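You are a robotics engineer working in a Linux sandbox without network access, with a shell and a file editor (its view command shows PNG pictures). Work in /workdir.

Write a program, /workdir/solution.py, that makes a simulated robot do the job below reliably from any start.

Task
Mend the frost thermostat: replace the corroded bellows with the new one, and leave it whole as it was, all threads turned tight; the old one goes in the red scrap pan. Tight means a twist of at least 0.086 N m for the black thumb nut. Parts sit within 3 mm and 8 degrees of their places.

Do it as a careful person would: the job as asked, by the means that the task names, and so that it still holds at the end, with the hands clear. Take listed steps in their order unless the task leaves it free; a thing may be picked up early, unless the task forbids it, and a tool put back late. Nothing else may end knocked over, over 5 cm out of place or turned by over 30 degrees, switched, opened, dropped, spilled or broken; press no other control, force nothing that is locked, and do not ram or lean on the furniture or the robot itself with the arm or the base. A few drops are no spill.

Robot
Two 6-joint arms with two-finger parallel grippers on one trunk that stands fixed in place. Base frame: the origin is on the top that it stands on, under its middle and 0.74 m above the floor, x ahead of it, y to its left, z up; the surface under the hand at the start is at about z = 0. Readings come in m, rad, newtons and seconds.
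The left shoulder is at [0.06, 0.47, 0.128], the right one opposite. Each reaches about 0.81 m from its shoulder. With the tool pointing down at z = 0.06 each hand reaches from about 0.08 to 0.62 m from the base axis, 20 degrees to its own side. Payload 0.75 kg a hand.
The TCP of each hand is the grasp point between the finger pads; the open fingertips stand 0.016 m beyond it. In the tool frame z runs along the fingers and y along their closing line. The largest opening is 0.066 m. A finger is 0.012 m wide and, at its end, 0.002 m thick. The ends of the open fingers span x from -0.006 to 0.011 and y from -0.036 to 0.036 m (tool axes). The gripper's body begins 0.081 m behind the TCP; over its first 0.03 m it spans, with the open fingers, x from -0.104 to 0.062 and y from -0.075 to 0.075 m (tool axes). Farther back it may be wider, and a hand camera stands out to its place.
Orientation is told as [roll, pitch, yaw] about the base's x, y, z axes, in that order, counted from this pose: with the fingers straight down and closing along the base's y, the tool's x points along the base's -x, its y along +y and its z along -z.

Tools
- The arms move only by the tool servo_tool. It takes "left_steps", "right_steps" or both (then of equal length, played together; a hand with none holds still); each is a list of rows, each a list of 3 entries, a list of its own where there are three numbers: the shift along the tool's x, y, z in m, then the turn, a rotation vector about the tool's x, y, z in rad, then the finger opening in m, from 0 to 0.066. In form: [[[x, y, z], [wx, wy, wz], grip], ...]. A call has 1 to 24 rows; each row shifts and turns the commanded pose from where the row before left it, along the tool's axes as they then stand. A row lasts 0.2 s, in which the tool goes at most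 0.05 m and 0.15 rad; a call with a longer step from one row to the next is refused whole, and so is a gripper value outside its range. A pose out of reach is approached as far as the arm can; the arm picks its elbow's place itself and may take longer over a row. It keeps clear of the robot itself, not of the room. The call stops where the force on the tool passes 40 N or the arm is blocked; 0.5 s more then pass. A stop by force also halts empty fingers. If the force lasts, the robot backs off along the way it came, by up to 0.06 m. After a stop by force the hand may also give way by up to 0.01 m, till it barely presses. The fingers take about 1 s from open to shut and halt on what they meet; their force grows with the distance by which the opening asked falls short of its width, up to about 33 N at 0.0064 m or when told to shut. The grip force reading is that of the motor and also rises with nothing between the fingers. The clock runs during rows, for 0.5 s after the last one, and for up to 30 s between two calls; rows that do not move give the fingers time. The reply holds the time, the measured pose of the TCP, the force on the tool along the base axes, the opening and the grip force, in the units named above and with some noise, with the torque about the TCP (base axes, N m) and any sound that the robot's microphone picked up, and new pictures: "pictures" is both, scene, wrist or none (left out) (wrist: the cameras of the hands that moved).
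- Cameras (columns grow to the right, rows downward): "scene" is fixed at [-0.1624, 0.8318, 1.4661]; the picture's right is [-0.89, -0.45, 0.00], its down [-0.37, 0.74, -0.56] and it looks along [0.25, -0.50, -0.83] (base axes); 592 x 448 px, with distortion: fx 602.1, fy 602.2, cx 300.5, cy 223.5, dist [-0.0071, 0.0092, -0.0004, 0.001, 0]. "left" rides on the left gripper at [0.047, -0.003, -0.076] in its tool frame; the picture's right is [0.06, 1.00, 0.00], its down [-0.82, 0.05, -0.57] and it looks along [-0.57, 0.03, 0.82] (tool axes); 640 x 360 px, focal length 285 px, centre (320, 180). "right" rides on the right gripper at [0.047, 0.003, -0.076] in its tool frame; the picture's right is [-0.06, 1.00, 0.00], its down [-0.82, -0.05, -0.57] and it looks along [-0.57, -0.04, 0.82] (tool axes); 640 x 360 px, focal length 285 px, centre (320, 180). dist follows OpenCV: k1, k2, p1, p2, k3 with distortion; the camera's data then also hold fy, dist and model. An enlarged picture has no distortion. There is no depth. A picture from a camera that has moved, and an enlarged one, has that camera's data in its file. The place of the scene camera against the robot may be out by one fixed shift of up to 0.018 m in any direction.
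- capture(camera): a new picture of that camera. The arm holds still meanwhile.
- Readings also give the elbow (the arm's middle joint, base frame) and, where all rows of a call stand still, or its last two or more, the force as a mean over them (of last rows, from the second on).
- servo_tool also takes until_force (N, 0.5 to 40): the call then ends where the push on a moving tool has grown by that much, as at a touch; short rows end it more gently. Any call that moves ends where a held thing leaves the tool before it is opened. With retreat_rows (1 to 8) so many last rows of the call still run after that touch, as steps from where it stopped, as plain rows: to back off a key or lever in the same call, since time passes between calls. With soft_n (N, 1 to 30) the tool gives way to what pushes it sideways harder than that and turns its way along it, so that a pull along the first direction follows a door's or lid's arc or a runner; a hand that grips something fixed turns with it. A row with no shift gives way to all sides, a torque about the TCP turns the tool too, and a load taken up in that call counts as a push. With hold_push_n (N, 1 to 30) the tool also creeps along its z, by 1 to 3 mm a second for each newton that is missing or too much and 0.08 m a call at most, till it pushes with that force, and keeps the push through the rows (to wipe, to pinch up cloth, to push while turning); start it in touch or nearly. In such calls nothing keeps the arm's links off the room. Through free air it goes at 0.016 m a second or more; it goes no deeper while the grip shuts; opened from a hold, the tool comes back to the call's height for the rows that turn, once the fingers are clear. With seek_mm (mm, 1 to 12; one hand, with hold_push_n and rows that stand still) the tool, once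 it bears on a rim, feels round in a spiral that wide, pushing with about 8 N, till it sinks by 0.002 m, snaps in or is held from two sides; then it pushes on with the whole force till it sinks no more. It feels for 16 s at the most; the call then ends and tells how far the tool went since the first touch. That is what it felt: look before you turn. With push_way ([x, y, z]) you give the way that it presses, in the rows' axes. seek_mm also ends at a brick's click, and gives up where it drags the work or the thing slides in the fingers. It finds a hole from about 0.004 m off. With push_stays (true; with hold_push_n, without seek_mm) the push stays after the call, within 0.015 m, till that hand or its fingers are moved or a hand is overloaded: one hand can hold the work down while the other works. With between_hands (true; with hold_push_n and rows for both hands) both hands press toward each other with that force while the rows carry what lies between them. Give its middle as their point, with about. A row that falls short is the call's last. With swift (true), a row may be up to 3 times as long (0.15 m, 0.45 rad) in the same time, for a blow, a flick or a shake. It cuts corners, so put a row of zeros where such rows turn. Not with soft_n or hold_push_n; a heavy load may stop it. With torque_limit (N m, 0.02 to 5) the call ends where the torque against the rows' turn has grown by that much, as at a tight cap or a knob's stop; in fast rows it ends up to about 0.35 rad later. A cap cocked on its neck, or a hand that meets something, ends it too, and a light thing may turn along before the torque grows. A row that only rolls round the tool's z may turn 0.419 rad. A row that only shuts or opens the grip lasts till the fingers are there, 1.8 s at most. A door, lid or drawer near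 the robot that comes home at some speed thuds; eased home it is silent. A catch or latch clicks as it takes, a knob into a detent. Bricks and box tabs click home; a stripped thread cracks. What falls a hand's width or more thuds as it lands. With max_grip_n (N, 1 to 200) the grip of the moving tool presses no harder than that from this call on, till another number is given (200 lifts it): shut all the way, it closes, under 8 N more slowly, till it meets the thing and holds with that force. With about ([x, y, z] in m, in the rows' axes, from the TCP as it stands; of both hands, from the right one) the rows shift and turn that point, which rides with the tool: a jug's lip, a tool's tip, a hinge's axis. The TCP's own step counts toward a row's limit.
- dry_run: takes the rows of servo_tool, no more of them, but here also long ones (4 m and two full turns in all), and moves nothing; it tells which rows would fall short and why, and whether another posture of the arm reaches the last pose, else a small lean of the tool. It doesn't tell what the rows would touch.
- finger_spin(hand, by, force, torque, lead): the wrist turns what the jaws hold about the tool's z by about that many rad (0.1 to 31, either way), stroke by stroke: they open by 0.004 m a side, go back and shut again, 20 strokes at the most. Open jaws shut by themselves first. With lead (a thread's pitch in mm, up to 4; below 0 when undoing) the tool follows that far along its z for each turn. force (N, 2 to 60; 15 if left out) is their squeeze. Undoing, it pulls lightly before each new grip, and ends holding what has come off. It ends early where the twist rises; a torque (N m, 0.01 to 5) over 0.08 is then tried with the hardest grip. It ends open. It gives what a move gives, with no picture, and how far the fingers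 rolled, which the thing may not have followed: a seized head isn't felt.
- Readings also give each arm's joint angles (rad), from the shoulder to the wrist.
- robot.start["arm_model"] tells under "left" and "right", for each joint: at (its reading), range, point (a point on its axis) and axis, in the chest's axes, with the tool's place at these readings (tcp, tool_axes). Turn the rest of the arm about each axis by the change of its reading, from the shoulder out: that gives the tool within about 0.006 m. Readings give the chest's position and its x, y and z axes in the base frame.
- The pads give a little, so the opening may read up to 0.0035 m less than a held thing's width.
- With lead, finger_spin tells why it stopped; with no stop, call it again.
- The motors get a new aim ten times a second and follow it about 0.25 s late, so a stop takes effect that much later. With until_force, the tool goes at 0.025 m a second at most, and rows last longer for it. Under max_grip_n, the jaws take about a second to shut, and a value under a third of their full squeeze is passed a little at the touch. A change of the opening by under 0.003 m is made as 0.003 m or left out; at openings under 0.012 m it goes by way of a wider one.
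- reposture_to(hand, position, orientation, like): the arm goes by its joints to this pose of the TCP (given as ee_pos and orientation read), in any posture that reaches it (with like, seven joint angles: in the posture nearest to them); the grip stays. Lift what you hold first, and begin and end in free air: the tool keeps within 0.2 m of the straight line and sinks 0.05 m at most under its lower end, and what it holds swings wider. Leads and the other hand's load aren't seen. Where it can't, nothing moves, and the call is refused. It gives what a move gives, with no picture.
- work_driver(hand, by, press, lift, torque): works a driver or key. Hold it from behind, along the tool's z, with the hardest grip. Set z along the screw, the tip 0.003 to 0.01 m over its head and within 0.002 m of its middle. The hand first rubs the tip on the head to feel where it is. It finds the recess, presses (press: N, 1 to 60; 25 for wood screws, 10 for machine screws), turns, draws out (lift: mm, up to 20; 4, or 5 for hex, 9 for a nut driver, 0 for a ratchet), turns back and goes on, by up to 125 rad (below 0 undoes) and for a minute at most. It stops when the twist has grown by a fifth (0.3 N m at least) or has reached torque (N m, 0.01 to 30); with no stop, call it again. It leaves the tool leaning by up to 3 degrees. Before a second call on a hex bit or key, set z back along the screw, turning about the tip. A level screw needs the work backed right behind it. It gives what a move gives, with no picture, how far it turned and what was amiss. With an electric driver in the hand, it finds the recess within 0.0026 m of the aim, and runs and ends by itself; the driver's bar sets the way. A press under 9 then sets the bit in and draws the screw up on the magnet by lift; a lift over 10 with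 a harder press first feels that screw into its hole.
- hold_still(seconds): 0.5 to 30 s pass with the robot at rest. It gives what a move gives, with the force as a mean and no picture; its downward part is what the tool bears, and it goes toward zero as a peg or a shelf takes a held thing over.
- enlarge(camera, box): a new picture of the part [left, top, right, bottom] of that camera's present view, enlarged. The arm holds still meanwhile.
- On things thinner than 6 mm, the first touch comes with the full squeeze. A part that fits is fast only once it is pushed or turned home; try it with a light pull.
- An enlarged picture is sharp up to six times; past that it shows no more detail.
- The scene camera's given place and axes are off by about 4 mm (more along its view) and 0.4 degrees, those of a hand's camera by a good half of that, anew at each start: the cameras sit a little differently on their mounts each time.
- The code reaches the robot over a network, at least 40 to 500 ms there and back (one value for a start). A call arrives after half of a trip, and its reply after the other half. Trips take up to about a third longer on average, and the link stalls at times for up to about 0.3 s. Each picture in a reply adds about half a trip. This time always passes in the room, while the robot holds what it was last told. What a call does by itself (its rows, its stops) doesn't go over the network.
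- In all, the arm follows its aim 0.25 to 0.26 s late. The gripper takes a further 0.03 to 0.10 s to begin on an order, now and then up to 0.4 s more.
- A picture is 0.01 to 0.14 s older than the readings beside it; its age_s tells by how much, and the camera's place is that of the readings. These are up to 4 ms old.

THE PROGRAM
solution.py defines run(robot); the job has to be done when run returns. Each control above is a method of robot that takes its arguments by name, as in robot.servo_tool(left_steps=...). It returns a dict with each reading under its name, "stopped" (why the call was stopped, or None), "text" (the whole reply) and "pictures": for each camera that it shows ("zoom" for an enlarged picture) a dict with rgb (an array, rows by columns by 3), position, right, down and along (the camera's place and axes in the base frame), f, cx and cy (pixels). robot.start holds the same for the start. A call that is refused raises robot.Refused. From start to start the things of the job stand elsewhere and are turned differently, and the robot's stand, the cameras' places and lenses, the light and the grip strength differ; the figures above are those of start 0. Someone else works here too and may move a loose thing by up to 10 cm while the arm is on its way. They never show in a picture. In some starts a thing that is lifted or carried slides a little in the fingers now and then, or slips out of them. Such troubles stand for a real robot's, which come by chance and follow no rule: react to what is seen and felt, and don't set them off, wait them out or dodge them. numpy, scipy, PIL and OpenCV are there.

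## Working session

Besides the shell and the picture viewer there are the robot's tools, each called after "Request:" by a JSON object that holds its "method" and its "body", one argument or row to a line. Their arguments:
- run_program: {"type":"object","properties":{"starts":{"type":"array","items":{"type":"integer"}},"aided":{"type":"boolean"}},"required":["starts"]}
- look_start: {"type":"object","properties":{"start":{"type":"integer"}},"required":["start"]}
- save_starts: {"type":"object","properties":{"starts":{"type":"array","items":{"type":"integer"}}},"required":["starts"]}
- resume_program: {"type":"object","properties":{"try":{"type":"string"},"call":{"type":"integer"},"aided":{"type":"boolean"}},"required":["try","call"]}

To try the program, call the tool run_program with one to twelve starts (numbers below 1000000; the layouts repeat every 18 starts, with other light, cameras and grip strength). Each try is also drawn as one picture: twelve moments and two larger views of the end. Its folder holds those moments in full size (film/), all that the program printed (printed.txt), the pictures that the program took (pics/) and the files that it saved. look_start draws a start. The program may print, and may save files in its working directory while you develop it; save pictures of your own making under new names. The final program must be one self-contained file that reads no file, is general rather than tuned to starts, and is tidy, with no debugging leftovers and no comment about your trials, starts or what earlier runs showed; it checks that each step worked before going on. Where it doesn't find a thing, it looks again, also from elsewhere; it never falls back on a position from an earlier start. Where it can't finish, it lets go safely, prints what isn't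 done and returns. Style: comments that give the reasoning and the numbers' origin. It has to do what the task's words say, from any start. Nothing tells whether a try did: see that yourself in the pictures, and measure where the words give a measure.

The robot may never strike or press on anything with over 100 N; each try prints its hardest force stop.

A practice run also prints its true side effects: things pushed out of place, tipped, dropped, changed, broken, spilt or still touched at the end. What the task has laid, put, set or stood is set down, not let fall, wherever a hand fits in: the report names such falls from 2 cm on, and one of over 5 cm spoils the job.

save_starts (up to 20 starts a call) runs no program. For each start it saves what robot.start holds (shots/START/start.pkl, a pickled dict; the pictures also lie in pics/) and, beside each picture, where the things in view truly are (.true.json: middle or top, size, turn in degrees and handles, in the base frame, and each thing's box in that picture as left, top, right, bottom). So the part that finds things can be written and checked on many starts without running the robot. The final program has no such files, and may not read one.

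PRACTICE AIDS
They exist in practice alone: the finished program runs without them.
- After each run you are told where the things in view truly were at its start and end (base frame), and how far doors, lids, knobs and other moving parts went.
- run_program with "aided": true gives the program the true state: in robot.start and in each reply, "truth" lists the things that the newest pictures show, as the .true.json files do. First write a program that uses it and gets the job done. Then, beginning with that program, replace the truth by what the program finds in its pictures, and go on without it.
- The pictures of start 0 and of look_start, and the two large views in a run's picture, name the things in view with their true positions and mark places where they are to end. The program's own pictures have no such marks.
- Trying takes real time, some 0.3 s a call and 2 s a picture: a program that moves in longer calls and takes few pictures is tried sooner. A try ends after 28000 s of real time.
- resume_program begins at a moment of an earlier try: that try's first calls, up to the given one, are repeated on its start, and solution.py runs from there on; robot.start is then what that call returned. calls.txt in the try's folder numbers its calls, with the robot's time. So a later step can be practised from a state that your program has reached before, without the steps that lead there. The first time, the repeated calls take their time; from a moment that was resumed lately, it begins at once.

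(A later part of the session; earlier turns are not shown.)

```bash
cd /workdir; cat src/20_vision.py src/25_parts.py
```

```text
# ---------------------------------------------------------------- shapes and how they look

# Each colour as the cameras mostly show it, and how far its three tones (see below) stray with the light.
COLOURS = dict(table=((82, 98, 68), (0.6, 0.09, 0.14)), black=((50, 46, 42), (0.4, 0.09, 0.12)),
               grey=((78, 73, 70), (0.35, 0.09, 0.12)), white=((205, 195, 175), (0.27, 0.11, 0.14)),
               red=((180, 42, 32), (0.6, 0.5, 0.4)), green=((45, 130, 52), (0.6, 0.35, 0.2)),
               brass=((195, 145, 48), (0.45, 0.2, 0.25)), rust=((85, 64, 42), (0.4, 0.16, 0.16)),
               jet=((20, 19, 17), (0.3, 0.09, 0.12)), printed=((225, 218, 205), (0.25, 0.11, 0.14)))
NAMES = list(COLOURS)
TABLE, GREEN, PRINTED = NAMES.index("table"), NAMES.index("green"), NAMES.index("printed")
DULL = len(NAMES)        # mirrors its surroundings or hardly shows: it hides things but gives no edges


def tone(rgb):
    """Brightness and two hues, on a log scale so that shade only shifts the first."""
    r, g, b = np.moveaxis(np.log(np.asarray(rgb, np.float32) + 20), -1, 0)
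    return np.stack([(r + g + b) / 3, 1.6 * (r - g), b - (r + g) / 2], -1)


TONES = np.vstack([tone([rgb for rgb, _ in COLOURS.values()]), np.zeros(3)])


class Solid:
    """An upright box or cylinder between two corners. Chamfers or flutes make its edges vague by `blur`; all in mm."""

    def __init__(self, is_round, colour, low, high, facing=None, blur=0.0):
        self.is_round, self.colour, self.facing, self.blur = is_round, NAMES.index(colour) if colour else DULL, facing, blur * MM
        self.low, self.high = np.array(low) * MM, np.array(high) * MM
        self.middle, self.half = (self.low + self.high) / 2, (self.high - self.low) / 2

    def hit(self, eye, rays):
        """How far along each ray it is met (inf if never), and on which face."""
        a, b = (self.low - eye) / rays, (self.high - eye) / rays
        near, far = np.minimum(a, b), np.maximum(a, b)
        if self.is_round:
            c = eye[:2] - self.middle[:2]
            A, B = (rays[:, :2] ** 2).sum(1), rays[:, :2] @ c
            root = np.sqrt(np.maximum(B * B - A * (c @ c - self.half[0] ** 2), 0))
            near[:, :2], far[:, :2] = ((-B - root) / A)[:, None], ((-B + root) / A)[:, None]
        depth = near.max(1)
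        return np.where((depth < far.min(1)) & (depth > 0), depth, np.inf), near.argmax(1)

    def outline(self, eye, step):
        """Points along every line that may show as an edge, each with the line's direction."""
        lines, parts = [], []
        if self.is_round:
            radius, to_eye = self.half[0], eye[:2] - self.middle[:2]
            turns = np.linspace(0, 2 * np.pi, max(10, int(2 * np.pi * radius / step)), endpoint=False)
            ring = np.c_[np.cos(turns), np.sin(turns), 0 * turns]
            for z in (1, -1) if self.half[2] > 0.2 * MM else (1,):
                parts.append(np.c_[self.middle + (ring + [0, 0, z]) * self.half, np.cross([0, 0, 1], ring)])
            if norm(to_eye) > radius:
                for turn in np.arctan2(to_eye[1], to_eye[0]) + np.array([1, -1]) * np.arccos(radius / norm(to_eye)):
                    lines.append(([np.cos(turn), np.sin(turn), 0], 2))
        else:
            lines = [(np.roll([0, u, v], axis), axis) for axis in range(3) for u in (-1, 1) for v in (-1, 1)]
        for centre, axis in lines:
            count, along = int(2 * self.half[axis] / step), np.eye(3)[axis]
            spread = (2 * np.arange(count)[:, None] + 1) / max(count, 1) - 1
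            parts.append(np.c_[self.middle + (centre + spread * along) * self.half, np.tile(along, (count, 1))])
        return np.vstack(parts)

    def distance(self, points):
        out = np.abs(points - self.middle)
        if self.is_round:
            out = np.stack([np.hypot(out[..., 0], out[..., 1]), out[..., 2]], -1) - self.half[1:]
        else:
            out = out - self.half
        return np.linalg.norm(np.maximum(out, 0), axis=-1) + np.minimum(out.max(-1), 0)


def box(colour, x0, x1, y0, y1, z0, z1, facing=None):
    return Solid(False, colour, (x0, y0, z0), (x1, y1, z1), facing)


def disc(colour, radius, z0, z1, x=0.0, y=0.0, blur=0.0):
    return Solid(True, colour, (x - radius, y - radius, z0), (x + radius, y + radius, z1), blur=blur)


def lit(solids, T):
    """Bright metal is white only while it faces up."""
    return [solid for solid in solids if solid.facing is None or T[2, :3] @ solid.facing > 0.6]


def cast(shapes, rays):
    """Depth, colour and face number of what rays from the origin meet among (solids, pose) pairs."""
    depth, colour, face = np.full(len(rays), np.inf), np.zeros(len(rays), int), np.full(len(rays), -1)
    length = (rays ** 2).sum(1)
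    for i, (solids, T) in enumerate(shapes):
        eye, turned = inv(T)[:3, 3], rays @ T[:3, :3] + 1e-12
        for k, solid in enumerate(solids):
            way = solid.middle - eye
            near = np.flatnonzero((turned @ way) ** 2 >= (way @ way - solid.half @ solid.half) * length)
            if len(near):
                here, side = solid.hit(eye, turned[near])
                nearer = here < depth[near]
                near = near[nearer]
                depth[near], colour[near], face[near] = here[nearer], solid.colour, 4 * (100 * i + k) + side[nearer]
    return depth, colour, face


def twisted(T, twist):
    """A pose after a small shift and turn along its own axes."""
    return T @ pose(rot(twist[3:]), twist[:3])


class Picture:
    def __init__(self, data):
        rgb, self.f = data["rgb"], data["f"]
        self.centre = np.array([data["cx"], data["cy"]]) - 0.5       # pixel 0 covers 0 to 1
        if "dist" in data:
            K = np.array([[self.f, 0, self.centre[0]], [0, self.f, self.centre[1]], [0, 0, 1]])
            rgb = cv2.undistort(rgb, K, np.asarray(data["dist"], float))
        self.rgb, self.size = rgb, np.array(rgb.shape[1::-1])
        self.tone = tone(cv2.GaussianBlur(rgb.astype(np.float32), (0, 0), 0.6))
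        self.hidden = np.zeros(rgb.shape[:2], np.uint8)
        axes = np.c_[data["right"], data["down"], data["along"]]
        self.told = pose(Rotation.from_matrix(axes).as_matrix(), data["position"])

    def pixels(self, points):
        return points[..., :2] / np.maximum(points[..., 2:], 1e-3) * self.f + self.centre

    def rays(self, pixels):
        return np.c_[(pixels - self.centre) / self.f, np.ones(len(pixels))]

    def hide(self, points):
        """Leave out what lies behind the hull of these points (camera axes)."""
        cv2.fillConvexPoly(self.hidden, cv2.convexHull(self.pixels(points).clip(-5000, 5000).astype(np.int32)), 1)

    def shows(self, pixels):
        u, v = np.moveaxis(np.clip(pixels, 0, self.size - 1).astype(int), -1, 0)
        return ((pixels > 3) & (pixels < self.size - 4)).all(-1) & (self.hidden[v, u] == 0)

    @cached_property
    def likeness(self):
        """For each pixel and colour, 0 to 1: how well they agree. The green top shows the camera's colour cast."""
        tones = self.tone[self.hidden == 0]
        top = tones[(np.abs(tones - TONES[TABLE]) < [0.6, 0.18, 0.2]).all(1)]
        cast_off = (np.median(top, 0) - TONES[TABLE]) * [0.5, 1, 1] if len(top) > 5000 else 0
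        layers = [1 / (1 + (((self.tone - cast_off - middle) / spread) ** 2).sum(-1) ** 2 / 25)
                  for middle, (_, spread) in zip(TONES, COLOURS.values())]
        # Unlike a white wall, printed paper has strokes on it.
        kernel = np.ones((17, 17))
        paper = cv2.morphologyEx(layers[PRINTED], cv2.MORPH_CLOSE, kernel) * (self.hidden == 0)
        strokes = (cv2.morphologyEx(self.tone[..., 0], cv2.MORPH_BLACKHAT, kernel) > 0.2) * (paper > 0.5)
        layers[PRINTED] = paper * np.minimum(cv2.blur(np.float32(strokes), (41, 41)) / 0.08, 1)
        return np.float32(layers + [0 * layers[0]]) * (self.hidden == 0)

    def edges(self, shapes, index):
        """The visible edge points of one shape: place on it, pixel, normal, the step in tone to expect, and its blur in pixels."""
        solids, T = shapes[index]
        eye = inv(T)[:3, 3]
        step = 3.5 * norm(eye) / self.f
        found = [(k, solid.outline(eye, step)[:0 if solid.colour == DULL else None]) for k, solid in enumerate(solids)]
        lines = np.vstack([points for _, points in found])
        owner = 100 * index + np.concatenate([np.full(len(points), k) for k, points in found])
        seen = apply(T, lines[:, :3])
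        at = self.pixels(seen)
        along = (self.pixels(apply(T, lines[:, :3] + 1e-4 * lines[:, 3:])) - at) / 1e-4
        length = np.linalg.norm(along, axis=1)
        keep = (seen[:, 2] > 0.02) & self.shows(at) & (length * seen[:, 2] > 0.3 * self.f)
        points, at, owner, seen = lines[keep, :3], at[keep], owner[keep], seen[keep]
        normal = along[keep, ::-1] * [-1, 1] / length[keep, None]
        depth, colour, face = (a.reshape(4, -1) for a in cast(
            shapes, self.rays(np.vstack([at + k * normal for k in (-0.1, 0.1, -1.8, 1.8)]))))
        keep = ((depth[:2].min(0) > seen[:, 2] - 0.8 * MM) & (face[0] != face[1]) & (face[:2] // 4 == owner).any(0)
                & (colour[:2] == colour[2:]).all(0))
        # Where a mirroring face borders on a coloured one, the edge shows but its step is unknown.
        contrast = (TONES[colour[1]] - TONES[colour[0]]) * (colour[:2] != DULL).all(0)[:, None]
        blur = np.array([solid.blur for solid in solids])[owner % 100] * self.f / seen[:, 2]
        return points[keep], at[keep], normal[keep], contrast[keep], blur[keep]

    def profiles(self, at, normal, contrast, reach):
        """How strongly the expected step shows across each edge, at every half pixel up to reach."""
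        steps = np.arange(-reach - 1, reach + 1.1, 0.5)
        line = at[:, None] + normal[:, None] * steps[:, None]
        tones = 0
        for k in (-1.2, 0, 1.2):
            grid = (line + k * (normal[:, ::-1] * [1, -1])[:, None]).astype(np.float32)
            tones = tones + cv2.remap(self.tone, grid, None, cv2.INTER_LINEAR, borderMode=cv2.BORDER_REPLICATE) / 3
        change, size = tones[:, 4:] - tones[:, :-4], np.linalg.norm(contrast, axis=1)[:, None]
        # Shade and gloss can turn a step in brightness round; the step in hue remains.
        signed = np.maximum(*(np.einsum("nsc,nc->ns", change, way / np.maximum(np.linalg.norm(way, axis=1), 0.3)[:, None])
                              for way in (contrast, contrast * [0, 1, 1])))
        return steps[2:-2], np.maximum(np.where(size > 0.2, signed, 0.4 * np.linalg.norm(change, axis=2)), 0)

    def slopes(self, T, points, normal):
        """How many pixels each edge moves along its normal for a twist of the shape."""
        seen = apply(T, points)
        across = np.c_[normal, -(normal * seen[:, :2]).sum(1) / seen[:, 2]] * self.f / seen[:, 2:] @ T[:3, :3]
        return np.c_[across, np.cross(points, across)]


def best_on_grid(J, doubt, steps, strength):
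    """Try all values of the three twists that move the edges most, so that no near-by edge misleads the fit."""
    root = np.linalg.cholesky(doubt)
    power, ways = np.linalg.eigh(root.T @ J.T @ J @ root / len(J))
    ranges = [np.linspace(-3.2, 3.2, 2 * min(int(2.2 * np.sqrt(max(p, 0))), 13) + 1) for p in power[-3:]]
    grid = np.stack(np.meshgrid(*[r if len(r) > 1 else [0.0] for r in ranges]), -1).reshape(-1, 3)
    twists = grid @ (root @ ways[:, -3:]).T
    some = np.arange(0, len(J), 1 + len(J) // 200)
    value = cv2.blur(cv2.dilate(strength[some], np.ones((1, 3))), (3, 1))
    index = np.clip((twists @ J[some].T - steps[0]) * 2 + 0.5, 0, len(steps) - 1).astype(int)
    return twists[np.argmax(value[np.arange(len(some)), index].mean(1) - 0.002 * (grid ** 2).sum(1))]


def agreement(normals, found, unseen):
    """The share of the edges that were found, in the direction where it is worst; it is `unseen` where there are none.

    Something that has slid along its length still matches with its long sides; this does not let it pass.
    """
    everything = normals.T @ normals + 4 * np.eye(2)
    return float(np.linalg.eigvals(np.linalg.solve(everything, normals.T * found @ normals + 4 * unseen * np.eye(2))).real.min())


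def track(picture, shapes, count, doubt, unseen):
    """Fit the first count shapes to the picture; the others only hide them.

    Returns their twists, the information that the picture gives on these, and how well the picture shows
    the edges between like colours (which are faint) and those between unlike ones.
    """
    twist, prior, reach = np.zeros(6 * count), np.linalg.inv(doubt), None
    for _ in range(3):
        now = [(solids, twisted(T, twist[6 * i:6 * i + 6]) if i < count else T) for i, (solids, T) in enumerate(shapes)]
        found = [picture.edges(now, i) for i in range(count)]
        if sum(len(edges[0]) for edges in found) < 8:
            return 0 * twist, 0 * doubt, 0.0, unseen
        J = block_diag(*[picture.slopes(now[i][1], found[i][0], found[i][2]) for i in range(count)])
        first = reach is None
        reach = int(np.clip(2 + 4 * np.sqrt((J @ doubt * J).sum(1).mean()), 3, 40)) if first else max(2, min(reach // 2, 5))
        _, at, normal, contrast, blur = (np.concatenate(column) for column in zip(*found))
        steps, step = picture.profiles(at, normal, contrast, max(reach, int(2 * blur.max()) + 1))
        strength = step ** 2 / (step ** 2 + 0.1 ** 2) * np.sqrt(np.minimum(step / 0.6, 1))
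        change = best_on_grid(J, doubt, steps, strength.astype(np.float32)) if first and reach > 4 else 0 * twist
        left, middle, right = step[:, :-2], step[:, 1:-1], step[:, 2:]
        places = steps[1:-1] + np.clip(0.25 * (left - right) / np.minimum(left - 2 * middle + right, -1e-9), -0.25, 0.25)
        strength = strength[:, 1:-1] * ((middle >= left) & (middle > right))
        rows, sure = np.arange(len(J)), np.linalg.norm(contrast, axis=1) > 0.2
        for width in np.geomspace(min(0.6 * reach, 2.5), 0.8, 4):
            width = np.hypot(width, blur)
            likely = strength * np.exp(-0.5 * ((places - (J @ change)[:, None]) / width[:, None]) ** 2)
            best = likely.argmax(1)
            weight = likely[rows, best] / (likely[rows, best] + 0.1)
            weighted = J.T * weight * np.where(sure, 1, 0.3) / (2 * width) ** 2    # neighbours share their errors
            information = weighted @ J
            change = np.linalg.solve(information + prior, weighted @ places[rows, best] - prior @ twist)
        twist = twist + change
    picture.last = found, places[rows, best] - J @ change, weight * np.where(sure, 1, 0.3), J  # DEV
    return twist, information, weight[~sure].sum() / ((~sure).sum() + 4), agreement(normal[sure], weight[sure] > 0.45, unseen)


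def surface(shapes, xy, side=1):
    """The height (-1 where there is none) and the colour of the shapes' top at these places; with side -1, their depth from below."""
    eye = pose(rot([np.pi * (side > 0), 0, 0]), (0, 0, 100.0 * side))       # from this far the rays are all but parallel
    rays = apply(inv(eye), np.c_[xy.reshape(-1, 2), np.zeros(xy.size // 2)])
    depth, colour, _ = cast([(solids, inv(eye) @ T) for solids, T in shapes], rays / rays[:, 2:])
    return np.where(np.isfinite(depth), 100.0 - depth, -1).reshape(xy.shape[:-1]), colour.reshape(xy.shape[:-1])


def pattern(shapes, size):
    """Points on top of the shapes with their colours, and a ring round them at the heights of their underside and top."""
    grid = np.arange(-8.5, 9) * size / 14
    xy = np.stack(np.meshgrid(grid, grid), -1)
    shapes = [([solid for solid in solids if solid.colour != DULL], T) for solids, T in shapes]
    (top, colour), (minus_bottom, _) = surface(shapes, xy), surface(shapes, xy, -1)
    rim, minus_foot = cv2.dilate(top, np.ones((3, 3))), cv2.dilate(minus_bottom, np.ones((3, 3)))
    inside, ring = top > -1, (top == -1) & (rim > -1)
    return np.c_[xy[inside], top[inside]], colour[inside], np.c_[xy[ring], -minus_foot[ring]], np.c_[xy[ring], rim[ring]]


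def vote(views, shapes, size, centre, radius, ground, turns, allowed):
    """Search round centre for where the colours in (picture, camera pose) views fit the shapes, at so many turns.

    They rest on the table or on top of the ground shapes.
    Returns the best few as (fit, pose); each plain view adds about 0.8 to the fit.
    """
    top, colour, low_ring, high_ring = pattern(shapes, size)
    main = np.bincount(colour).argmax()
    share = 1 / np.sqrt(np.bincount(colour)[colour])      # a small patch of another colour tells much
    normal = np.r_[-np.linalg.lstsq(top[:, :2] - top[:, :2].mean(0), top[:, 2], rcond=None)[0], 1]
    normal, maps = normal / norm(normal), []
    for picture, _ in views:
        like, visible = picture.likeness, picture.hidden == 0
        maps.append((np.pad(like - like[TABLE] - 0.15 * visible, ((0, 0), (1, 1), (1, 1))),
                     np.pad(np.maximum(like[TABLE], like[GREEN] * (main != GREEN)) - like[main] - 0.4 * visible, 1)))

    def on_ground(places):
        return np.c_[places, np.maximum(surface(ground, places[:, :2])[0], 0)]

    def placed(places, points):
        x, y, yaw, z = places.T[..., None]
        return np.stack([x + np.cos(yaw) * points[:, 0] - np.sin(yaw) * points[:, 1],
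                         y + np.sin(yaw) * points[:, 0] + np.cos(yaw) * points[:, 1], z + points[:, 2]], -1)

    def lookup(picture, C, points):
        u, v = np.moveaxis(np.clip(picture.pixels(apply(inv(C), points)) + 1.5, 0, picture.size + 1).astype(int), -1, 0)
        return v, u

    def fit(places, some=slice(None)):
        places = on_ground(places)
        tops, *rings = (placed(places, points[some]) for points in (top, low_ring, high_ring))
        middle, tip = np.moveaxis(placed(places, top.mean(0) + [0 * normal, normal]), 1, 0)
        total = 0
        for (picture, C), (inside, around) in zip(views, maps):
            # Seen edge on, a face would fit into any sliver of its colour.
            squarely = ((tip - middle) * (C[:3, 3] - middle)).sum(1) / np.linalg.norm(C[:3, 3] - middle, axis=1)
            total += np.clip(squarely / 0.6, 0, 1) * (inside[(colour[some], *lookup(picture, C, tops))] @ share[some] / share[some].sum()
                                                      + 0.6 * np.maximum(*(around[lookup(picture, C, ring)] for ring in rings)).mean(1))
        return total

    def grid(reach, step, angles):
        line = np.arange(-np.floor(reach / step), np.floor(reach / step) + 1) * step
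        return np.stack(np.meshgrid(line, line, np.unique(angles)), -1).reshape(-1, 3)

    step, turn = min(size / 7, 0.03), 2 * np.pi / turns
    places = grid(radius, step, np.arange(turns) * turn) + np.r_[centre, 0]
    places = places[(np.hypot(*(places[:, :2] - centre).T) < radius) & allowed(places)]
    scores = np.concatenate([fit(part, slice(0, None, 3)) for part in np.array_split(places, 1 + len(places) // 4000)])
    results = []
    for _ in range(5):
        best = places[scores.argmax()]
        scores[(np.hypot(*(places - best)[:, :2].T) < 0.3 * size) & (np.abs(wrap(places[:, 2] - best[2], np.pi / 2)) < 25 * DEG)] = -np.inf
        for fine in (3, 8):
            near = best + grid(2.01 / fine * step, step / fine, np.arange(-2, 3) * turn / fine * (turns > 1))
            near_scores = fit(near)
            best = near[np.argmax(near_scores - 0.01 * np.hypot(*(near - best)[:, :2].T) / size)]
        results.append((near_scores.max(), flat(*on_ground(best[None])[0])))
    return sorted(results, key=lambda result: -result[0])


# ---------------------------------------------------------------- the things of the job
# Sizes in mm, fitted to close pictures of each part. A part's origin is the middle of its underside.

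STUDS = (-30, 46)        # along the plate; the terminal block is at its -x end
PITCH, THREAD = 0.8 * MM, 6.05      # an M5 thread; turns from tight to free
AXIS = 8                 # bellows, spindle and knob stand here
PLATE = ([box("black", -61.35, 61.35, -27.55, 27.55, 0.3, 10.3), box("white", -51.75, -38.05, -16.85, 16.85, 10.3, 22)]
         + [disc("grey", 2.5, 22, 22.8, -45, y) for y in (-11, 0, 11)]
         + [solid for x in STUDS for solid in (disc(None, 4.65, 10.3, 32.8, x), disc("white", 4.65, 32.8, 33, x),
                                               disc("white", 2.55, 33, 47.3, x))])
BRIDGE = ([box(None, -47, 47, -12.1, 12.1, 0, 7.8), box("white", -47, 47, -12.1, 12.1, 7.8, 8, (0, 0, 1)),
           box("white", -47, 47, 12.1, 12.2, 0, 8, (0, 1, 0)), box("white", -47, 47, -12.2, -12.1, 0, 8, (0, -1, 0)),
           box("red", -11.75, 11.75, -10.65, 10.65, 8, 15), disc("brass", 5.05, 15, 19.1), disc("brass", 3.1, 19.1, 33.7)]
          + [disc("black", 2.85, 8, 8.05, x - AXIS) for x in STUDS]
          + [box("brass", x - 2.5, x + 2.5, -15.4, 15.4, 12, 12.3) for x in (-6.15, 6.15)])
NUT = [disc("jet", 7.4, 0.3, 9.6, blur=0.3)]
NEW_BELLOWS = [disc("brass", 19, 6, 19.1), disc("brass", 3.75, 19.1, 20.8), disc("brass", 7.75, 0, 6)]
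OLD_BELLOWS = [disc("rust", 19, 6, 19.1), disc(None, 8, 0, 6)]
COVER = [box("white", -61.8, 61.8, -27.9, 27.9, 0, 47), disc("black", 4.5, 47, 47.05, AXIS)]
KNOB = [disc("grey", 21.3, 0, 2.2, blur=1), disc("grey", 15.3, 2.2, 18.5, blur=0.4), disc("white", 12, 18.5, 19)]
TRAY_FLOOR = 4


def tray(colour, x, y, height, wall=6):
    return [box(colour, -x, x, -y, y, 0, TRAY_FLOOR), box(colour, -x, x, -y, wall - y, 0, height),
            box(colour, -x, x, y - wall, y, 0, height), box(colour, -x, wall - x, -y, y, 0, height),
            box(colour, x - wall, x, -y, y, 0, height)]


SPARES_TRAY, SCRAP_PAN = tray("green", 65, 55, 24), tray("red", 70, 60, 30)
# The leaflet is an A3 card that leans back on a prop; its origin is under the card's middle.
CARD, CARD_PLACE = [box("printed", -210, 210, 0, 2, 0, 297)], pose(rot([-26.5 * DEG, 0, 0]), (0, -66 * MM, 0))
PROP = [box(None, -210, 210, 20, 130, 0, 150)]
# The robot's own middle post, which leans back from a round foot at the origin.
POST_FOOT = [disc(None, 46, 0, 45), disc(None, 42, 45, 75), disc(None, 32, 75, 115)]
POST, POST_PLACE = [disc(None, 23, 0, 650)], pose(rot([0, -17.5 * DEG, 0]), (0, 0, 0.08))
```

```bash
cd /workdir; cat src/30_world.py src/45_dial.py
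```

```text
# ---------------------------------------------------------------- what is where

def spread(sideways, up, tilt, turn):
    """Standard deviations (mm, mm, degrees, degrees) as a covariance of the six errors of a pose."""
    return np.diag(np.array([sideways * MM, sideways * MM, up * MM, tilt * DEG, tilt * DEG, turn * DEG]) ** 2)


def level(T, doubt):
    """Takes a doubt from level axes to the axes of pose T."""
    A = block_diag(T[:3, :3].T, T[:3, :3].T)
    return A @ doubt @ A.T


STANDING, FITTED, RIGID = spread(0, 0.3, 0.15, 0), spread(0.3, 0.3, 0.4, 0.5), spread(0, 0, 0, 0)
# Between flat pads a thing can slide two ways and pivot one way; tool axes, about the pads' middle.
PLAY, PADS = np.diag(np.array([0.5 * MM, 0.12 * MM, 0.5 * MM, 0.25 * DEG, 0.7 * DEG, 0.3 * DEG]) ** 2), shift(2, 0, 11)
# What the models' own faults leave, however many edges are seen. The rims of trays and cards are easily mixed up.
SHARP, ROUGH = spread(0.12, 0.12, 0.15, 0.15), spread(7, 7, 3, 3)

# The hand, in mm along the tool's axes, measured in pictures. A finger widens and thickens from its tip.
TIP, TIP_X = 17, (-2.2, 8.1)
HAND = np.array([(x, y, -86, 16) for x in (-8, 10) for y in np.linspace(-62, 62, 7)]            # rail
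                + [(30, 0, -88, 16), (48, 0, -88, 17)]                                          # camera
                + [(x, y, -124, 30) for x in (-88, -55) for y in (-8, 8)]                       # bracket
                + [(0, 0, z, 38) for z in (-125, -165, -205)]) * MM


def finger(side, opening):
    """Points on the skin of one finger."""
    return np.array([(x, side * (opening / 2 / MM + y), TIP - 72 * part)
                     for part in (0, 0.08, 0.18, 0.3, 0.45, 0.62, 0.8, 1.0, 1.2)
                     for x in np.linspace(TIP_X[0] - 20 * min(part, 1), TIP_X[1] + 25 * min(part, 1), 3)
                     for y in (0, 2 + 20 * part)]) * MM


def spheres(arm, q, opening):
    """The arm at angles q as rows of x, y, z and radius."""
    T, joints, _ = arm.kin.chain(q + arm.offset)
    skin = np.vstack([finger(side, opening) for side in (-1, 1)])
    links = np.vstack([np.linspace(joints[1], joints[2], 6), np.linspace(joints[2], joints[4], 7)[1:]])
    return np.vstack([np.c_[apply(T, skin), np.zeros(len(skin))], np.c_[apply(T, HAND[:, :3]), HAND[:, 3]],
                      np.c_[links, [0.06] + [0.045] * 4 + [0.06] + [0.045] * 6]])


def apart(balls, others):
    """The least gap between two arms' spheres, less a margin; the fingers are better known than the rest."""
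    radii = balls[:, 3:] + others[:, 3]
    return (cdist(balls[:, :3], others[:, :3]) - radii - np.where(radii > 0, 12, 5) * MM).min()


Fit = namedtuple("Fit", "twist errors learnt detail share")
Guess = namedtuple("Guess", "bonus T doubt picture share", defaults=(0.0,))


class Thing:
    """Something that stands on the table or rides on its parent, which is another thing or an arm."""

    def __init__(self, name, solids=(), grips=(), margin=0.0, clear=0, is_round=False, look_alike=360, home=None, topples=()):
        self.name, self.solids, self.margin, self.is_round = name, solids, margin * MM, is_round
        self.grips, self.grip = grips, grips[0] if grips else None
        self.parent, self.local, self.loose = None, None, True
        self.clear, self.look_alike, self.home = clear, look_alike, home
        if solids:
            self.skin = np.vstack([solid.outline(np.array([0, 0, 9.0]), 8 * MM)[:, :3] for solid in solids])
            self.size, self.extent = np.ptp(self.skin[:, :2], axis=0).max(), np.linalg.norm(self.skin, axis=1).max()
            self.rests = [np.eye(4)] + [self.resting(rot(np.array(turn) * DEG)) for turn in topples]

    def resting(self, R):
        """Its pose when it is turned by R and rests on the origin."""
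        skin = self.skin @ R.T
        return pose(R, -np.r_[(skin.min(0) + skin.max(0))[:2] / 2, skin[:, 2].min()])

    @property
    def T(self):
        return self.local if self.parent is None else self.parent.T @ self.local

    @property
    def root(self):
        """The thing or arm that carries it all."""
        return self if self.parent is None else getattr(self.parent, "root", self.parent)

    def correct(self, error):
        if self.local is not None:
            self.local = twisted(self.local, error)


class World:
    """Keeps the poses of arms, cameras and things in one Kalman filter.

    The hands' readings are some degrees off, so what counts is a thing's pose against the hand, and
    each picture corrects both.
    """

    def __init__(self, robot, things):
        start = robot.start
        self.robot, self.all_things = robot, things
        self.landmark = things[0]        # the parts have their homes on it, and its many edges help any picture that shows it
        self.arms = [Arm(robot, name, start, start["arm_model"][name]) for name in ("left", "right")]
        self.scene = Thing("scene")
        for arm, other in zip(self.arms, self.arms[::-1]):
            arm.other, arm.camera = other, Thing(arm.name)
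        self.nodes = self.arms + [arm.camera for arm in self.arms] + [self.scene] + things
        self.P = np.zeros((6 * len(self.nodes),) * 2)
        # The doubts of cameras and joints follow what the robot's description says of their errors.
        self.put(self.scene, None, Picture(start["pictures"]["scene"]).told, spread(10, 10, 0.4, 0.4))
        for arm in self.arms:
            self.put(arm.camera, arm, inv(arm.T) @ Picture(start["pictures"][arm.name]).told, spread(2, 3.5, 0.25, 0.25))
            self.loosen(arm, np.diag(np.array([0.6, 0.6, 0.6, 1.8, 1.8, 1.8]) * DEG) ** 2)

    @property
    def things(self):
        return [thing for thing in self.all_things if thing.root in self.arms or thing.root.local is not None]

    def family(self, thing):
        return [thing] + [member for child in self.all_things if child.parent is thing for member in self.family(child)]

    def slot(self, node):
        return slice(6 * self.nodes.index(node), 6 * self.nodes.index(node) + 6)

    def loosen(self, node, doubt):
        self.P[self.slot(node), self.slot(node)] += doubt

    def put(self, thing, parent, local, doubt):
        thing.parent, thing.local = parent, local
        self.P[self.slot(thing)] = self.P[:, self.slot(thing)] = 0
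        self.loosen(thing, doubt)

    def slope(self, node):
        """How the errors of all poses and joints add up to a twist of this node along its own axes."""
        slope = np.zeros((6, len(self.P)))
        if node in self.arms:
            T, J = node.kin.jacobian(node.q + node.offset)
            slope[:, self.slot(node)] = block_diag(T[:3, :3].T, T[:3, :3].T) @ J
            return slope
        slope[:, self.slot(node)] = np.eye(6)
        return slope if node.parent is None else slope + adjoint(inv(node.local)) @ self.slope(node.parent)

    def picture(self, camera, zoom_on=None):
        """A new picture with the arms masked out; enlarged on the given points, if any."""
        C, arm = inv(camera.T), camera.parent
        if zoom_on is None:
            picture = Picture(self.robot.capture(camera=camera.name)["pictures"][camera.name])
        else:
            whole = Picture(self.robot.start["pictures"][camera.name])
            at = whole.pixels(apply(C, zoom_on))
            half = whole.size / 2 * np.clip(((np.ptp(at, axis=0) + 40) / whole.size).max(), 0.3, 0.99)
            middle = np.clip((at.min(0) + at.max(0)) / 2, half, whole.size - half)
            window = [int(edge) for edge in np.r_[middle - half, middle + half]]
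            picture = Picture(self.robot.enlarge(camera=camera.name, box=window)["pictures"]["zoom"])
        picture.camera = camera
        for other in self.arms:
            hulls = [apply(other.T, finger(side, other.width)[:, None] + CUBE * [2.5, 1.5, 2] * MM).reshape(-1, 3) for side in (-1, 1)]
            if other is not arm:
                hulls += [ball[:3] + CUBE * (0.8 * ball[3] + 5 * MM) for ball in spheres(other, other.q, other.width) if ball[3]]
            for hull in hulls:
                if apply(C, hull)[:, 2].min() > 0:
                    picture.hide(apply(C, hull))
        if arm:
            # The gears give with posture and load, so the joints' offsets wander as the arm moves.
            turned = np.abs(arm.q - arm.seen_at)
            wander = 0.02 + 0.06 * min(norm(turned[:5]), 1) + 0.08 * np.minimum(10 * turned, 1) * [0.3, 0.3, 0.3, 1, 1, 1.5]
            self.loosen(arm, np.diag(wander * DEG) ** 2)
            arm.seen_at = arm.q
        return picture

    def fit(self, picture, group, unseen=0.3):
        """Fit a group of things to the picture, and work out what that would tell of all poses."""
        C, others = picture.camera.T, [thing for thing in self.things if thing not in group]
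        G = np.vstack([self.slope(thing) - adjoint(inv(thing.T) @ C) @ self.slope(picture.camera) for thing in group])
        # Distance is judged by size, and sizes are known to some thousandths.
        depth = np.concatenate([np.r_[0.004 * (inv(thing.T) @ C)[:3, 3], 0, 0, 0] for thing in group])
        gain = self.P @ G.T
        doubt = G @ gain + np.outer(depth, depth) + block_diag(*[ROUGH if thing.margin else SHARP for thing in group])
        shapes = [(lit(thing.solids, thing.T), inv(C) @ thing.T) for thing in group + others]
        twist, information, detail, share = track(picture, shapes, len(group), doubt, unseen)
        learnt = gain @ np.linalg.solve(np.eye(len(doubt)) + information @ doubt, information) @ gain.T
        return Fit(twist, gain @ np.linalg.solve(doubt, twist), learnt, detail, share)

    def observe(self, picture, group, need=0.6, unseen=0.3):
        """Learn from the picture if it agrees well enough with a group of things. Tells if it does."""
        for again in (True, False):
            fit = self.fit(picture, group, unseen)
            self.share = fit.share  # DEV
            if fit.share < need:
                return False
            for node in self.nodes:
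                node.correct(fit.errors[self.slot(node)])
            # A large correction is only roughly linear: fit once more from there.
            if not again or norm(fit.twist[:3]) < 4 * MM and norm(fit.twist[3:6]) < 2 * DEG:
                self.P -= (fit.learnt + fit.learnt.T) / 2
                return True

    def ground(self, thing):
        """The shapes on which a part may come to lie."""
        return [(other.solids, other.T) for other in self.things if thing.home is not None and other is not thing and other.root not in self.arms]

    def candidates(self, thing, pictures, centre, radius, rest=np.eye(4), allowed=lambda places: True):
        """The spots where the colours of these pictures together would have a thing lie in this resting pose, as (fit, spot)."""
        family = self.family(thing)
        shapes = [(lit(member.solids, rest), rest @ self.within(thing, member)) for member in family]
        size = np.ptp(np.vstack([apply(T, member.skin) for member, (_, T) in zip(family, shapes)])[:, :2], axis=0).max()
        turns = 24 if not thing.is_round else 1 if abs(rest[2, 2]) > 0.99 else 12
        return vote([(picture, picture.camera.T) for picture in pictures], shapes, size, centre, radius, self.ground(thing), turns, allowed)

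    def within(self, thing, member):
        return np.eye(4) if member is thing else self.within(thing, member.parent) @ member.local

    def guesses(self, thing, picture, centre, radius, fallen, last):
        """Poses that a thing may have in a picture, with a bonus for the likely ones."""
        for twin in self.things:
            if twin.solids is thing.solids and twin is not thing:
                picture.hide(apply(inv(picture.camera.T) @ twin.T, 1.2 * twin.skin))
        if fallen:
            yield Guess(0.1, last, level(last, STANDING + spread(4, 0, 0, 4)), picture)
        if fallen and thing.home is not None:
            home = self.landmark.T @ thing.home
            yield Guess(0.1, raised(home, 2), spread(2, 4, 3, 3), picture)
            # A part that has missed its place may lie aslant on it.
            for T in self.leaning(thing, home, np.eye(4)) if norm((last - home)[:2, 3]) < 20 * MM else ():
                yield Guess(-0.02, T, level(T, spread(4, 3, 9, 9)), picture)
        for rest in thing.rests if fallen else thing.rests[:1]:
            lying = abs(rest[2, 2]) < 0.99
            slack = (0.05 + 0.07 * lying * thing.is_round) * thing.size / MM
            for order, (fit, spot) in enumerate(self.candidates(thing, [picture], centre, radius, rest)):
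                doubt = level(rest, STANDING + spread(slack, min(0.4 * spot[2, 3] / MM, 3), 0, 4 + 5 * lying))
                # Colours tell little of which way round a thing stands; its edges do.
                for turn in range(0, 360, 30 if lying and thing.is_round else thing.look_alike) if fit > 0.4 - 0.1 * fallen else ():
                    T = spot @ flat(0, 0, turn * DEG) @ rest
                    # Where they do not either, it is likeliest to have turned least.
                    yield Guess(0.2 * fit + (0.01 * np.cos(yaw_of(inv(last) @ T)) if fallen else 0), T, doubt, picture)
                if fallen and fit > 0.3 and order < 2:
                    for T in self.leaning(thing, spot, rest):
                        yield Guess(0.2 * fit - 0.08 - 2 * T[2, 3], T, level(T, spread(0.1 * thing.size / MM, 3, 9, 9)), picture)

    def leaning(self, thing, spot, rest):
        """Tilted poses near a spot in which a part would rest against something."""
        ground = self.ground(thing)
        for bearing in np.arange(8) * np.pi / 4 if ground else ():
            for tilt in (17, 40):
                T = spot @ thing.resting(rot(tilt * DEG * rot([0, 0, bearing])[:, 0]) @ rest[:3, :3])
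                skin = apply(T, thing.skin)
                # Where the colours put it is rough, so it may lie on the table as well as on what is under that place.
                for height in {0.0, round(float((surface(ground, skin[:, :2])[0].clip(0) - skin[:, 2]).max() + spot[2, 3]), 2)}:
                    lift = shift(z=(height - spot[2, 3]) / MM)
                    if -8 * MM < min(solid.distance(apply(inv(S) @ lift, skin)).min() for solids, S in ground for solid in solids) < 6 * MM:
                        yield lift @ T

    def rank(self, thing, guesses, detail):
        """Fit a thing from each guess, and keep the best few unlike results. The faint edges count with the weight `detail`."""
        fits, best, marks = [], [], thing.size * np.vstack([np.zeros(3), np.eye(3)[2 * thing.is_round:]])
        for guess in guesses:
            self.put(thing, None, guess.T, guess.doubt)
            fit = self.fit(guess.picture, self.family(thing))
            fits.append((fit.share + detail * fit.detail + guess.bonus,
                         guess._replace(T=twisted(guess.T, fit.errors[self.slot(thing)]), share=fit.share)))
        for _, guess in sorted(fits, key=lambda fit: -fit[0]):
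            if len(best) < 8 and all(np.abs(apply(guess.T, marks) - apply(other.T, marks)).max() > 0.15 * thing.size for other in best):
                best.append(guess)
        print("     rank", thing.name, " | ".join("%.2f %.2f b%.2f t%.0f %s" % (s, g.share, g.bonus, tilt_of(g.T) / DEG, F(g.T[:3, 3] / MM, 0)) for s, g in sorted(fits, key=lambda entry: -entry[0]) if any(g is b for b in best[:3])), len(fits)) if best and best[0].share > 0.5 else 0  # DEV
        return best

    def locate(self, thing, pictures, centre, radius, fallen=False, enlarge=False):
        """Search the pictures for a thing within radius of centre. An enlarged picture can bear out a weak find."""
        before, last = (thing.parent, thing.local, STANDING), thing.T
        guesses = self.rank(thing, [guess for picture in pictures for guess in self.guesses(thing, picture, centre, radius, fallen, last)], 0.1)
        guesses = self.rank(thing, guesses, 0.1)
        if enlarge and guesses and guesses[0].share > 0.47:
            close = self.picture(guesses[0].picture.camera, apply(guesses[0].T, thing.skin))
            rivals = [guess for guess in guesses if guess.share > 0.4 and norm((guess.T - guesses[0].T)[:3, 3]) < thing.size]
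            guesses = self.rank(thing, [guess._replace(picture=close) for guess in rivals], 0.6)
        if guesses and guesses[0].share > (0.68 if enlarge else 0.72):
            # The picture is to tell where the thing is, and not where the camera is.
            _, T, doubt, picture, _ = guesses[0]
            self.put(thing, None, T, doubt + level(T, spread(2 if enlarge else 25, 0, 0, 2 if enlarge else 4)))
            if self.observe(picture, self.family(thing)):
                return True
        self.put(thing, *before)
        return False


# ---------------------------------------------------------------- the knob's setting

class Dial:
    """The figures on the knob's skirt, unrolled to a row for each radius and a column for each degree.

    The knob fits on any way round and turns a little in each grip; the figures tell how far it has turned.
    """

    SKIRT = np.array([[(radius * np.cos(turn), radius * np.sin(turn), 2.2) for turn in np.arange(360) * DEG]
                      for radius in np.linspace(16.5, 21, 10)]) * MM

    def __init__(self):
        self.total, self.weight = np.zeros((2, *self.SKIRT.shape[:2]))
        self.reach = 29      # degrees; under half the figures' spacing, as long as the knob has not been lost

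    def unroll(self, picture, knob, things):
        """How much lighter than its surroundings each point of the skirt is, and how many pixels a mm shows there."""
        C = inv(picture.camera.T)
        seen = apply(C @ knob.T, self.SKIRT)
        at = picture.pixels(seen)
        depth = cast([(thing.solids, C @ thing.T) for thing in things], picture.rays(at.reshape(-1, 2)))[0].reshape(at.shape[:2])
        visible = minimum_filter(picture.shows(at) & (depth > seen[..., 2] - 1 * MM) & (seen[..., 2] > 0), (3, 9), mode=("nearest", "wrap"))
        light = cv2.remap(picture.tone[..., 0], np.float32(at), None, cv2.INTER_LINEAR)
        return white_tophat(light, (1, 29), mode="wrap"), visible * picture.f * MM / np.linalg.norm(seen, axis=-1)

    def learn(self, *view):
        marks, sharpness = self.unroll(*view)
        self.total, self.weight = self.total + marks * sharpness ** 3, self.weight + sharpness ** 3

    def read(self, *view):
        """By what angle the knob is turned from how it was thought to be; 0 if the picture does not tell."""
        marks, sharpness = self.unroll(*view)
        known, turns, fits = self.total / (self.weight + 1e-9), np.arange(-self.reach, self.reach), []
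        for turn in turns:
            both = (sharpness > 1) & (np.roll(self.weight, turn, 1) > 0)
            a, b = marks[both], np.roll(known, turn, 1)[both]
            # Few points can agree by chance, and a small turn is likelier than a large one.
            fits.append(np.corrcoef(a, b)[0, 1] * len(a) / (len(a) + 100) - 0.06 * min(abs(turn) / 40, 1) if len(a) > 300 else 0)
        print("   dial", turns[np.argmax(fits)], "%.2f" % max(fits), "%.2f" % max(f for f, t in zip(fits, turns) if abs(wrap(t - turns[np.argmax(fits)], 360)) > 15), int((sharpness > 1).sum()))  # DEV
        return turns[np.argmax(fits)] * DEG if max(fits) > 0.45 else 0.0
```

```bash
cd /workdir; cat src/40_plan.py
```

```text
# ---------------------------------------------------------------- where a hand can go

def hand_turn(azimuth, tilt):
    """The camera looks towards azimuth; a positive tilt points the fingers that way too."""
    return rot([0, 0, azimuth]) @ rot([0, -tilt, 0]) @ FINGERS_DOWN


class Grip:
    """How a part is taken by two sides: the fingertips end `low` mm above its origin and come from `rise` mm higher.

    A part that has toppled is taken from wherever the hand can come, with the pads `middle` mm above its origin.
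    """

    def __init__(self, width, low, rise, force, azimuths=range(0, 360, 15), tilts=(0, 12, 24, 36, -12), places=(0,), pad=2.5, middle=None):
        self.width, self.rise, self.force, self.poses, self.steep = width * MM, rise, force, [], []
        self.opening, self.give, self.centre = min((width + 15) * MM, OPEN), 0.0, 0.0
        for azimuth in azimuths:
            for tilt in tilts:
                for x in places:
                    R = hand_turn(azimuth * DEG, tilt * DEG)
                    place = [x, 0, 0] - R @ [pad, 0, 11]
                    place[2] = low - min(R[2] @ [corner, 0, TIP] for corner in TIP_X)
                    # An upright hand in the middle of the part holds it best.
                    self.poses.append(((tilt / 30) ** 2 + ((x - places[0]) / 15) ** 2, pose(R, place * MM)))
            for tilt in (*range(52, 181, 13), *range(-52, -180, -13)) if middle else ():
                R = hand_turn(azimuth * DEG, tilt * DEG)
                self.steep.append((3 + abs(tilt) / 8, pose(R, ([0, 0, middle] - R @ [3, 0, TIP - 1.5 - width / 5 * abs(R[2, 0])]) * MM)))

    def by_faces(self, centre, turns=range(0, 360, 15)):
        """Turn it into a grip for a part that lies on its side: across its thickness, whose middle is `centre` mm above its origin."""
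        self.centre = centre * MM
        self.poses = [(cost, flat(0, 0, turn * DEG, self.centre) @ pose(rot([np.pi / 2, 0, 0])) @ G) for turn in turns for cost, G in self.poses]
        return self

    @cached_property
    def narrow(self):
        """The same for a part that lies close to something: barely open, also off its middle or higher up, and with less margin."""
        grip = copy(self)
        grip.opening, grip.give = self.width + 6 * MM, 4 * MM
        grip.poses, grip.steep = ([(cost + abs(x) / 4 + back / 4, G @ shift(x, 0, -back)) for cost, G in poses for x in (0, 3, -3) for back in backs]
                                  for poses, backs in ((self.poses, (0, self.width / MM / 6)), (self.steep, (0,))))
        return grip


class Planner(World):
    def __init__(self, robot, things):
        super().__init__(robot, things)
        for arm in self.arms:
            # An idle hand waits beside its own foot, higher than anything on the table. From there it can look all round.
            x, y, _ = arm.kin.points[1]
            arm.lookouts = [arm.reach(pose(hand_turn(-np.sign(y) * azimuth * DEG, tilt * DEG), (x + 0.14, y - np.sign(y) * 0.13, 0.33)))
                            for azimuth, tilt in ((75, 15), (80, 36), (30, 30), (80, -5), (125, 25))]
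            arm.rest = arm.lookouts[0]
            arm.resting = spheres(arm, arm.rest, OPEN)
        self.under_hands = [arm.T[:2, 3] for arm in self.arms]

    def gaps(self, arm, angles, opening, loaded=False, planning=False):
        """The arm's least gap at any of these angles: to the table, to the other arm and to each thing, less their margins.

        A plan may count on the other arm going to rest first, unless that holds something.
        """
        balls = [spheres(arm, q, opening) for q in angles]
        for thing in self.things:
            if loaded and thing.root is arm:
                skin = apply(inv(arm.T) @ thing.T, thing.skin)
                balls += [np.c_[apply(arm.kin.forward(q + arm.offset), skin), np.zeros(len(skin))] for q in angles]
        balls = np.vstack(balls)
        centres, radii = balls[:, :3], balls[:, 3]
        other = arm.other.resting if planning and arm.other.opening > 0 else spheres(arm.other, arm.other.q, arm.other.width)
        gaps = [(centres[:, 2] - radii).min(), apart(balls, other)]
        for thing in self.things:
            local = apply(inv(thing.T), centres)
            near = (np.linalg.norm(local, axis=1) - radii < thing.extent + 0.04) & (thing.root is not arm)
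            gaps.append(min((solid.distance(local[near]) - radii[near]).min(initial=1) for solid in thing.solids) - thing.margin
                        if near.any() else 1)
        return np.array(gaps)

    def strain(self, arm, T, opening, rise, give=0.0):
        """How awkward it is to come down on pose T from `rise` mm above: about 0 to 3, or inf if it cannot be done."""
        angles = [arm.reach(raised(T, rise)) if T[2, 2] < -0.65 else None]
        angles += [None if angles[0] is None else arm.reach(T)]
        if angles[1] is None or abs(angles[0][5] - angles[1][5]) > 1:
            return np.inf
        gaps = self.gaps(arm, angles + [np.mean(angles, 0)], opening, planning=True)
        if (gaps + np.minimum([0, 0] + [thing.margin for thing in self.things], give)).min() < 0:
            return np.inf
        stretch, q = norm(arm.kin.to_wrist(raised(T, rise))), angles[1]
        return (0.7 * (np.maximum(1 - gaps / (15 * MM), 0) ** 2).sum() + (max(stretch - 0.5, 0) / 0.1) ** 3
                + np.log1p((T[2, 1] / 0.15) ** 2) + 0.3 * q[3] ** 2 + (q[5] / 3) ** 4 + 0.03 * q[5] ** 2 + 2 * max(0.9 - q[4], 0))

    def holds(self, thing, grip, arms=None):
        """The workable ways to take a thing where it is, best first, as (cost, arm, hand pose on the thing)."""
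        poses = grip.poses + (grip.steep if tilt_of(thing.T) > 20 * DEG else [])
        ways = [(cost + self.strain(arm, thing.T @ G, grip.opening, grip.rise, grip.give), arm, G)
                for arm in arms or self.arms for cost, G in poses]
        return sorted((way for way in ways if way[0] < np.inf), key=lambda way: way[0])

    def two_holds(self, lower, upper, grip, pull, spare):
        """The best way to hold the lower thing with one hand and then bring the other down on the upper: cost, arm and both poses.

        The hands are to pull the lower thing up against the upper with `pull` newtons. For that the soft joints must
        aim centimetres beyond, and the robot takes no aims at which its hands would meet: these should keep `spare` apart.
        """
        def stages(arm, T, width, force):
            q = arm.reach(T)
            return [spheres(arm, q, width)] + [spheres(arm, arm.loaded(q, [0, 0, part * force]), width) for part in (0.3, 0.65, 1)]

        best = (np.inf, None, None, None)
        for arm in self.arms:
            seconds = [(cost, G, np.vstack([spheres(second, second.reach(raised(upper.T @ G, mm)), grip.opening) for mm in (0, grip.rise)]),
                        stages(second, upper.T @ G, grip.width, -pull)) for cost, second, G in self.holds(upper, grip, [arm.other])]
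            for first_cost, _, H in self.holds(lower, lower.grip, [arm]):
                first = stages(arm, lower.T @ H, lower.grip.width, pull)
                for cost, G, coming, second in seconds:
                    room = apart(coming, first[0]) if first_cost + cost < best[0] else 0
                    if room > 0:
                        lack = max(spare - min(map(apart, first, second)), 0)
                        cost += first_cost + 3 * max(1 - room / (12 * MM), 0) ** 2 + (lack / (10 * MM)) ** 2
                        best = min(best, (cost, arm, H, G), key=lambda way: way[0])
        return best

    def roll_range(self, arm, T, opening):
        """The longest clear stretch of the last joint's turn (clockwise) with the hand upright at T, as its two ends."""
        q = arm.reach(T)
        best, run = [], []
        for roll in np.linspace(*(arm.kin.limits[5] + [0.25, -0.25]), 35) if q is not None else ():
            clear = self.gaps(arm, [np.r_[q[:5], arm.kin.roll_sign * roll]], opening, planning=True).min() >= 0
            run = run + [roll] if clear else []
            best = max(best, run, key=len)
        return (best[0], best[-1]) if best else (0.0, 0.0)

    def best_goal(self, arm, grip, G, goals):
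        """The cost and the pose of the best of these goals for a thing that is held by G."""
        return min(((self.strain(arm, goal @ G, grip.opening, grip.rise), goal) for goal in goals), key=lambda way: way[0])

    def room_at(self, thing, T):
        """The gap that a thing would leave to the others if it stood on the table at T."""
        points = apply(T, thing.skin[::1 + len(thing.skin) // 60] * [1, 1, 0] + [0, 0, 5 * MM])
        return min((solid.distance(apply(inv(other.T), points)).min() - other.margin for other in self.things
                    if other.root not in self.arms and other not in self.family(thing)
                    and norm(other.T[:2, 3] - T[:2, 3]) < other.extent + thing.size + 0.05 for solid in other.solids), default=1)

    def free_spots(self, thing, near, room):
        """Places on the bare table for a thing, nearest first, with room for fingers round it."""
        # It is certain that there is table only under the hands at the start, under what stands on it, and between these.
        feet = [apply(other.T, other.skin)[:, :2] for other in self.things if other.parent is None]
        hull = cv2.convexHull(np.float32(np.vstack(feet + self.under_hands + [arm.kin.points[1, :2] + 0.07 * CUBE[:, :2] for arm in self.arms])))
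        line = np.arange(-0.36, 0.361, 0.015)
        spots = np.stack(np.meshgrid(line, line), -1).reshape(-1, 2)
        for spot in spots[np.argsort(np.hypot(*spots.T))] + near:
            if (cv2.pointPolygonTest(hull, tuple(spot), True) > 0.25 * thing.size
                    and all(norm(spot - arm.kin.points[1, :2]) > 0.14 + thing.size / 2 for arm in self.arms)):
                for turn in (0,) if thing.is_round else (0, 45, -45, 90, -90):
                    T = flat(*spot, yaw_of(thing.T) + turn * DEG)
                    if self.room_at(thing, T) > room:
                        yield T

    def route(self, arm, goal):
        """Angles that lead up, across and down to the goal angles, as low as is clear: what slips then falls least."""
        def at_level(q, level):
            T = arm.kin.forward(q + arm.offset)
            T[2, 3] = max(T[2, 3], level)
            way = arm.kin.to_wrist(T)
            T[:2, 3] -= way[:2] * max(0, 1 - np.sqrt(max(STRETCH ** 2 - way[2] ** 2, 0)) / norm(way[:2]))
            return arm.angles_for(T, q)

        def gaps(*stations):
            angles = [q for a, b in zip(stations, stations[1:])
                      for q in np.linspace(a, b, 2 + int((np.abs(b - a) * [30, 30, 25, 12, 12, 7]).max()))]
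            return self.gaps(arm, angles, max(arm.width, arm.opening), True)

        # Margins already cover the tall things; over the rest keep room for the sag of the arm.
        least = np.minimum(np.minimum(gaps(arm.q, arm.q), gaps(goal, goal)), 0) - 1 * MM
        tall = np.array([False, True] + [thing.margin > 5 * MM for thing in self.things])

        def over(start, end, detour, give):
            tight = least - give * tall
            roomy = np.where(tall, tight, 13 * MM)
            for level in (0, 0.05, 0.07, 0.09, 0.11, 0.135, 0.16, 0.2, 0.25, 0.32):
                a, b = at_level(start, level), at_level(end, level)
                if (gaps(arm.q, start, a) >= tight).all() and (gaps(b, end, goal) >= tight).all():
                    middles = [[], [np.r_[a[:5], b[5]]], [np.r_[b[:5], a[5]]]]
                    if detour:
                        middles = [[np.r_[(part * arm.rest + (1 - part) * q)[:5], roll] for q in (a, b)]
                                   for part in (0.25, 0.6, 1.0) for roll in ((a[5] + b[5]) / 2, a[5], b[5])]
                    yield from ([start, a, *middle, b, end] for middle in middles if (gaps(a, *middle, b) >= roomy).all())

        def sidesteps(q):
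            """Where something hangs over the hand, it has to go sideways first; its own side is the likeliest."""
            T = arm.kin.forward(q + arm.offset)
            home = -arm.kin.to_wrist(T) * [1, 1, 0]
            return [arm.angles_for(pose(None, rot([0, 0, turn * DEG]) @ home * 0.07 / norm(home) + [0, 0, 8 * MM]) @ T, q)
                    for turn in (0, 50, -50, 100, -100)]

        ends = [(arm.q, goal)] + [pair for a, b in zip(sidesteps(arm.q), sidesteps(goal)) for pair in ((a, goal), (arm.q, b), (a, b))]
        # A hand that is hemmed in may use up half of the margins.
        for give, (start, end), detour in product((0, 5 * MM), ends, (False, True)):
            for stations in over(start, end, detour, give):
                return [q for q, before in zip(stations, [arm.q] + stations) if min(norm(q - before), norm(q - goal)) > 0.02] + [goal]
        raise Trouble("there is no clear way for the %s arm" % arm.name)

    def viewpoints(self, arm, point, distance):
        """Angles from which the hand's camera has the point well in view, beyond the fingers; best first."""
        views = []
        for tilt in (0, 20, 40):
            for azimuth in range(0, 360, 30):
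                R = hand_turn(azimuth * DEG, tilt * DEG)
                T = pose(R, point - R @ (arm.camera.local[:3, 3] + distance * rot([0, -16 * DEG, 0])[:, 2]))
                views.append((self.strain(arm, T, OPEN, 1) + tilt / 30, T))
        return [(cost, T) for cost, T in sorted(views, key=lambda view: view[0]) if cost < np.inf]
```

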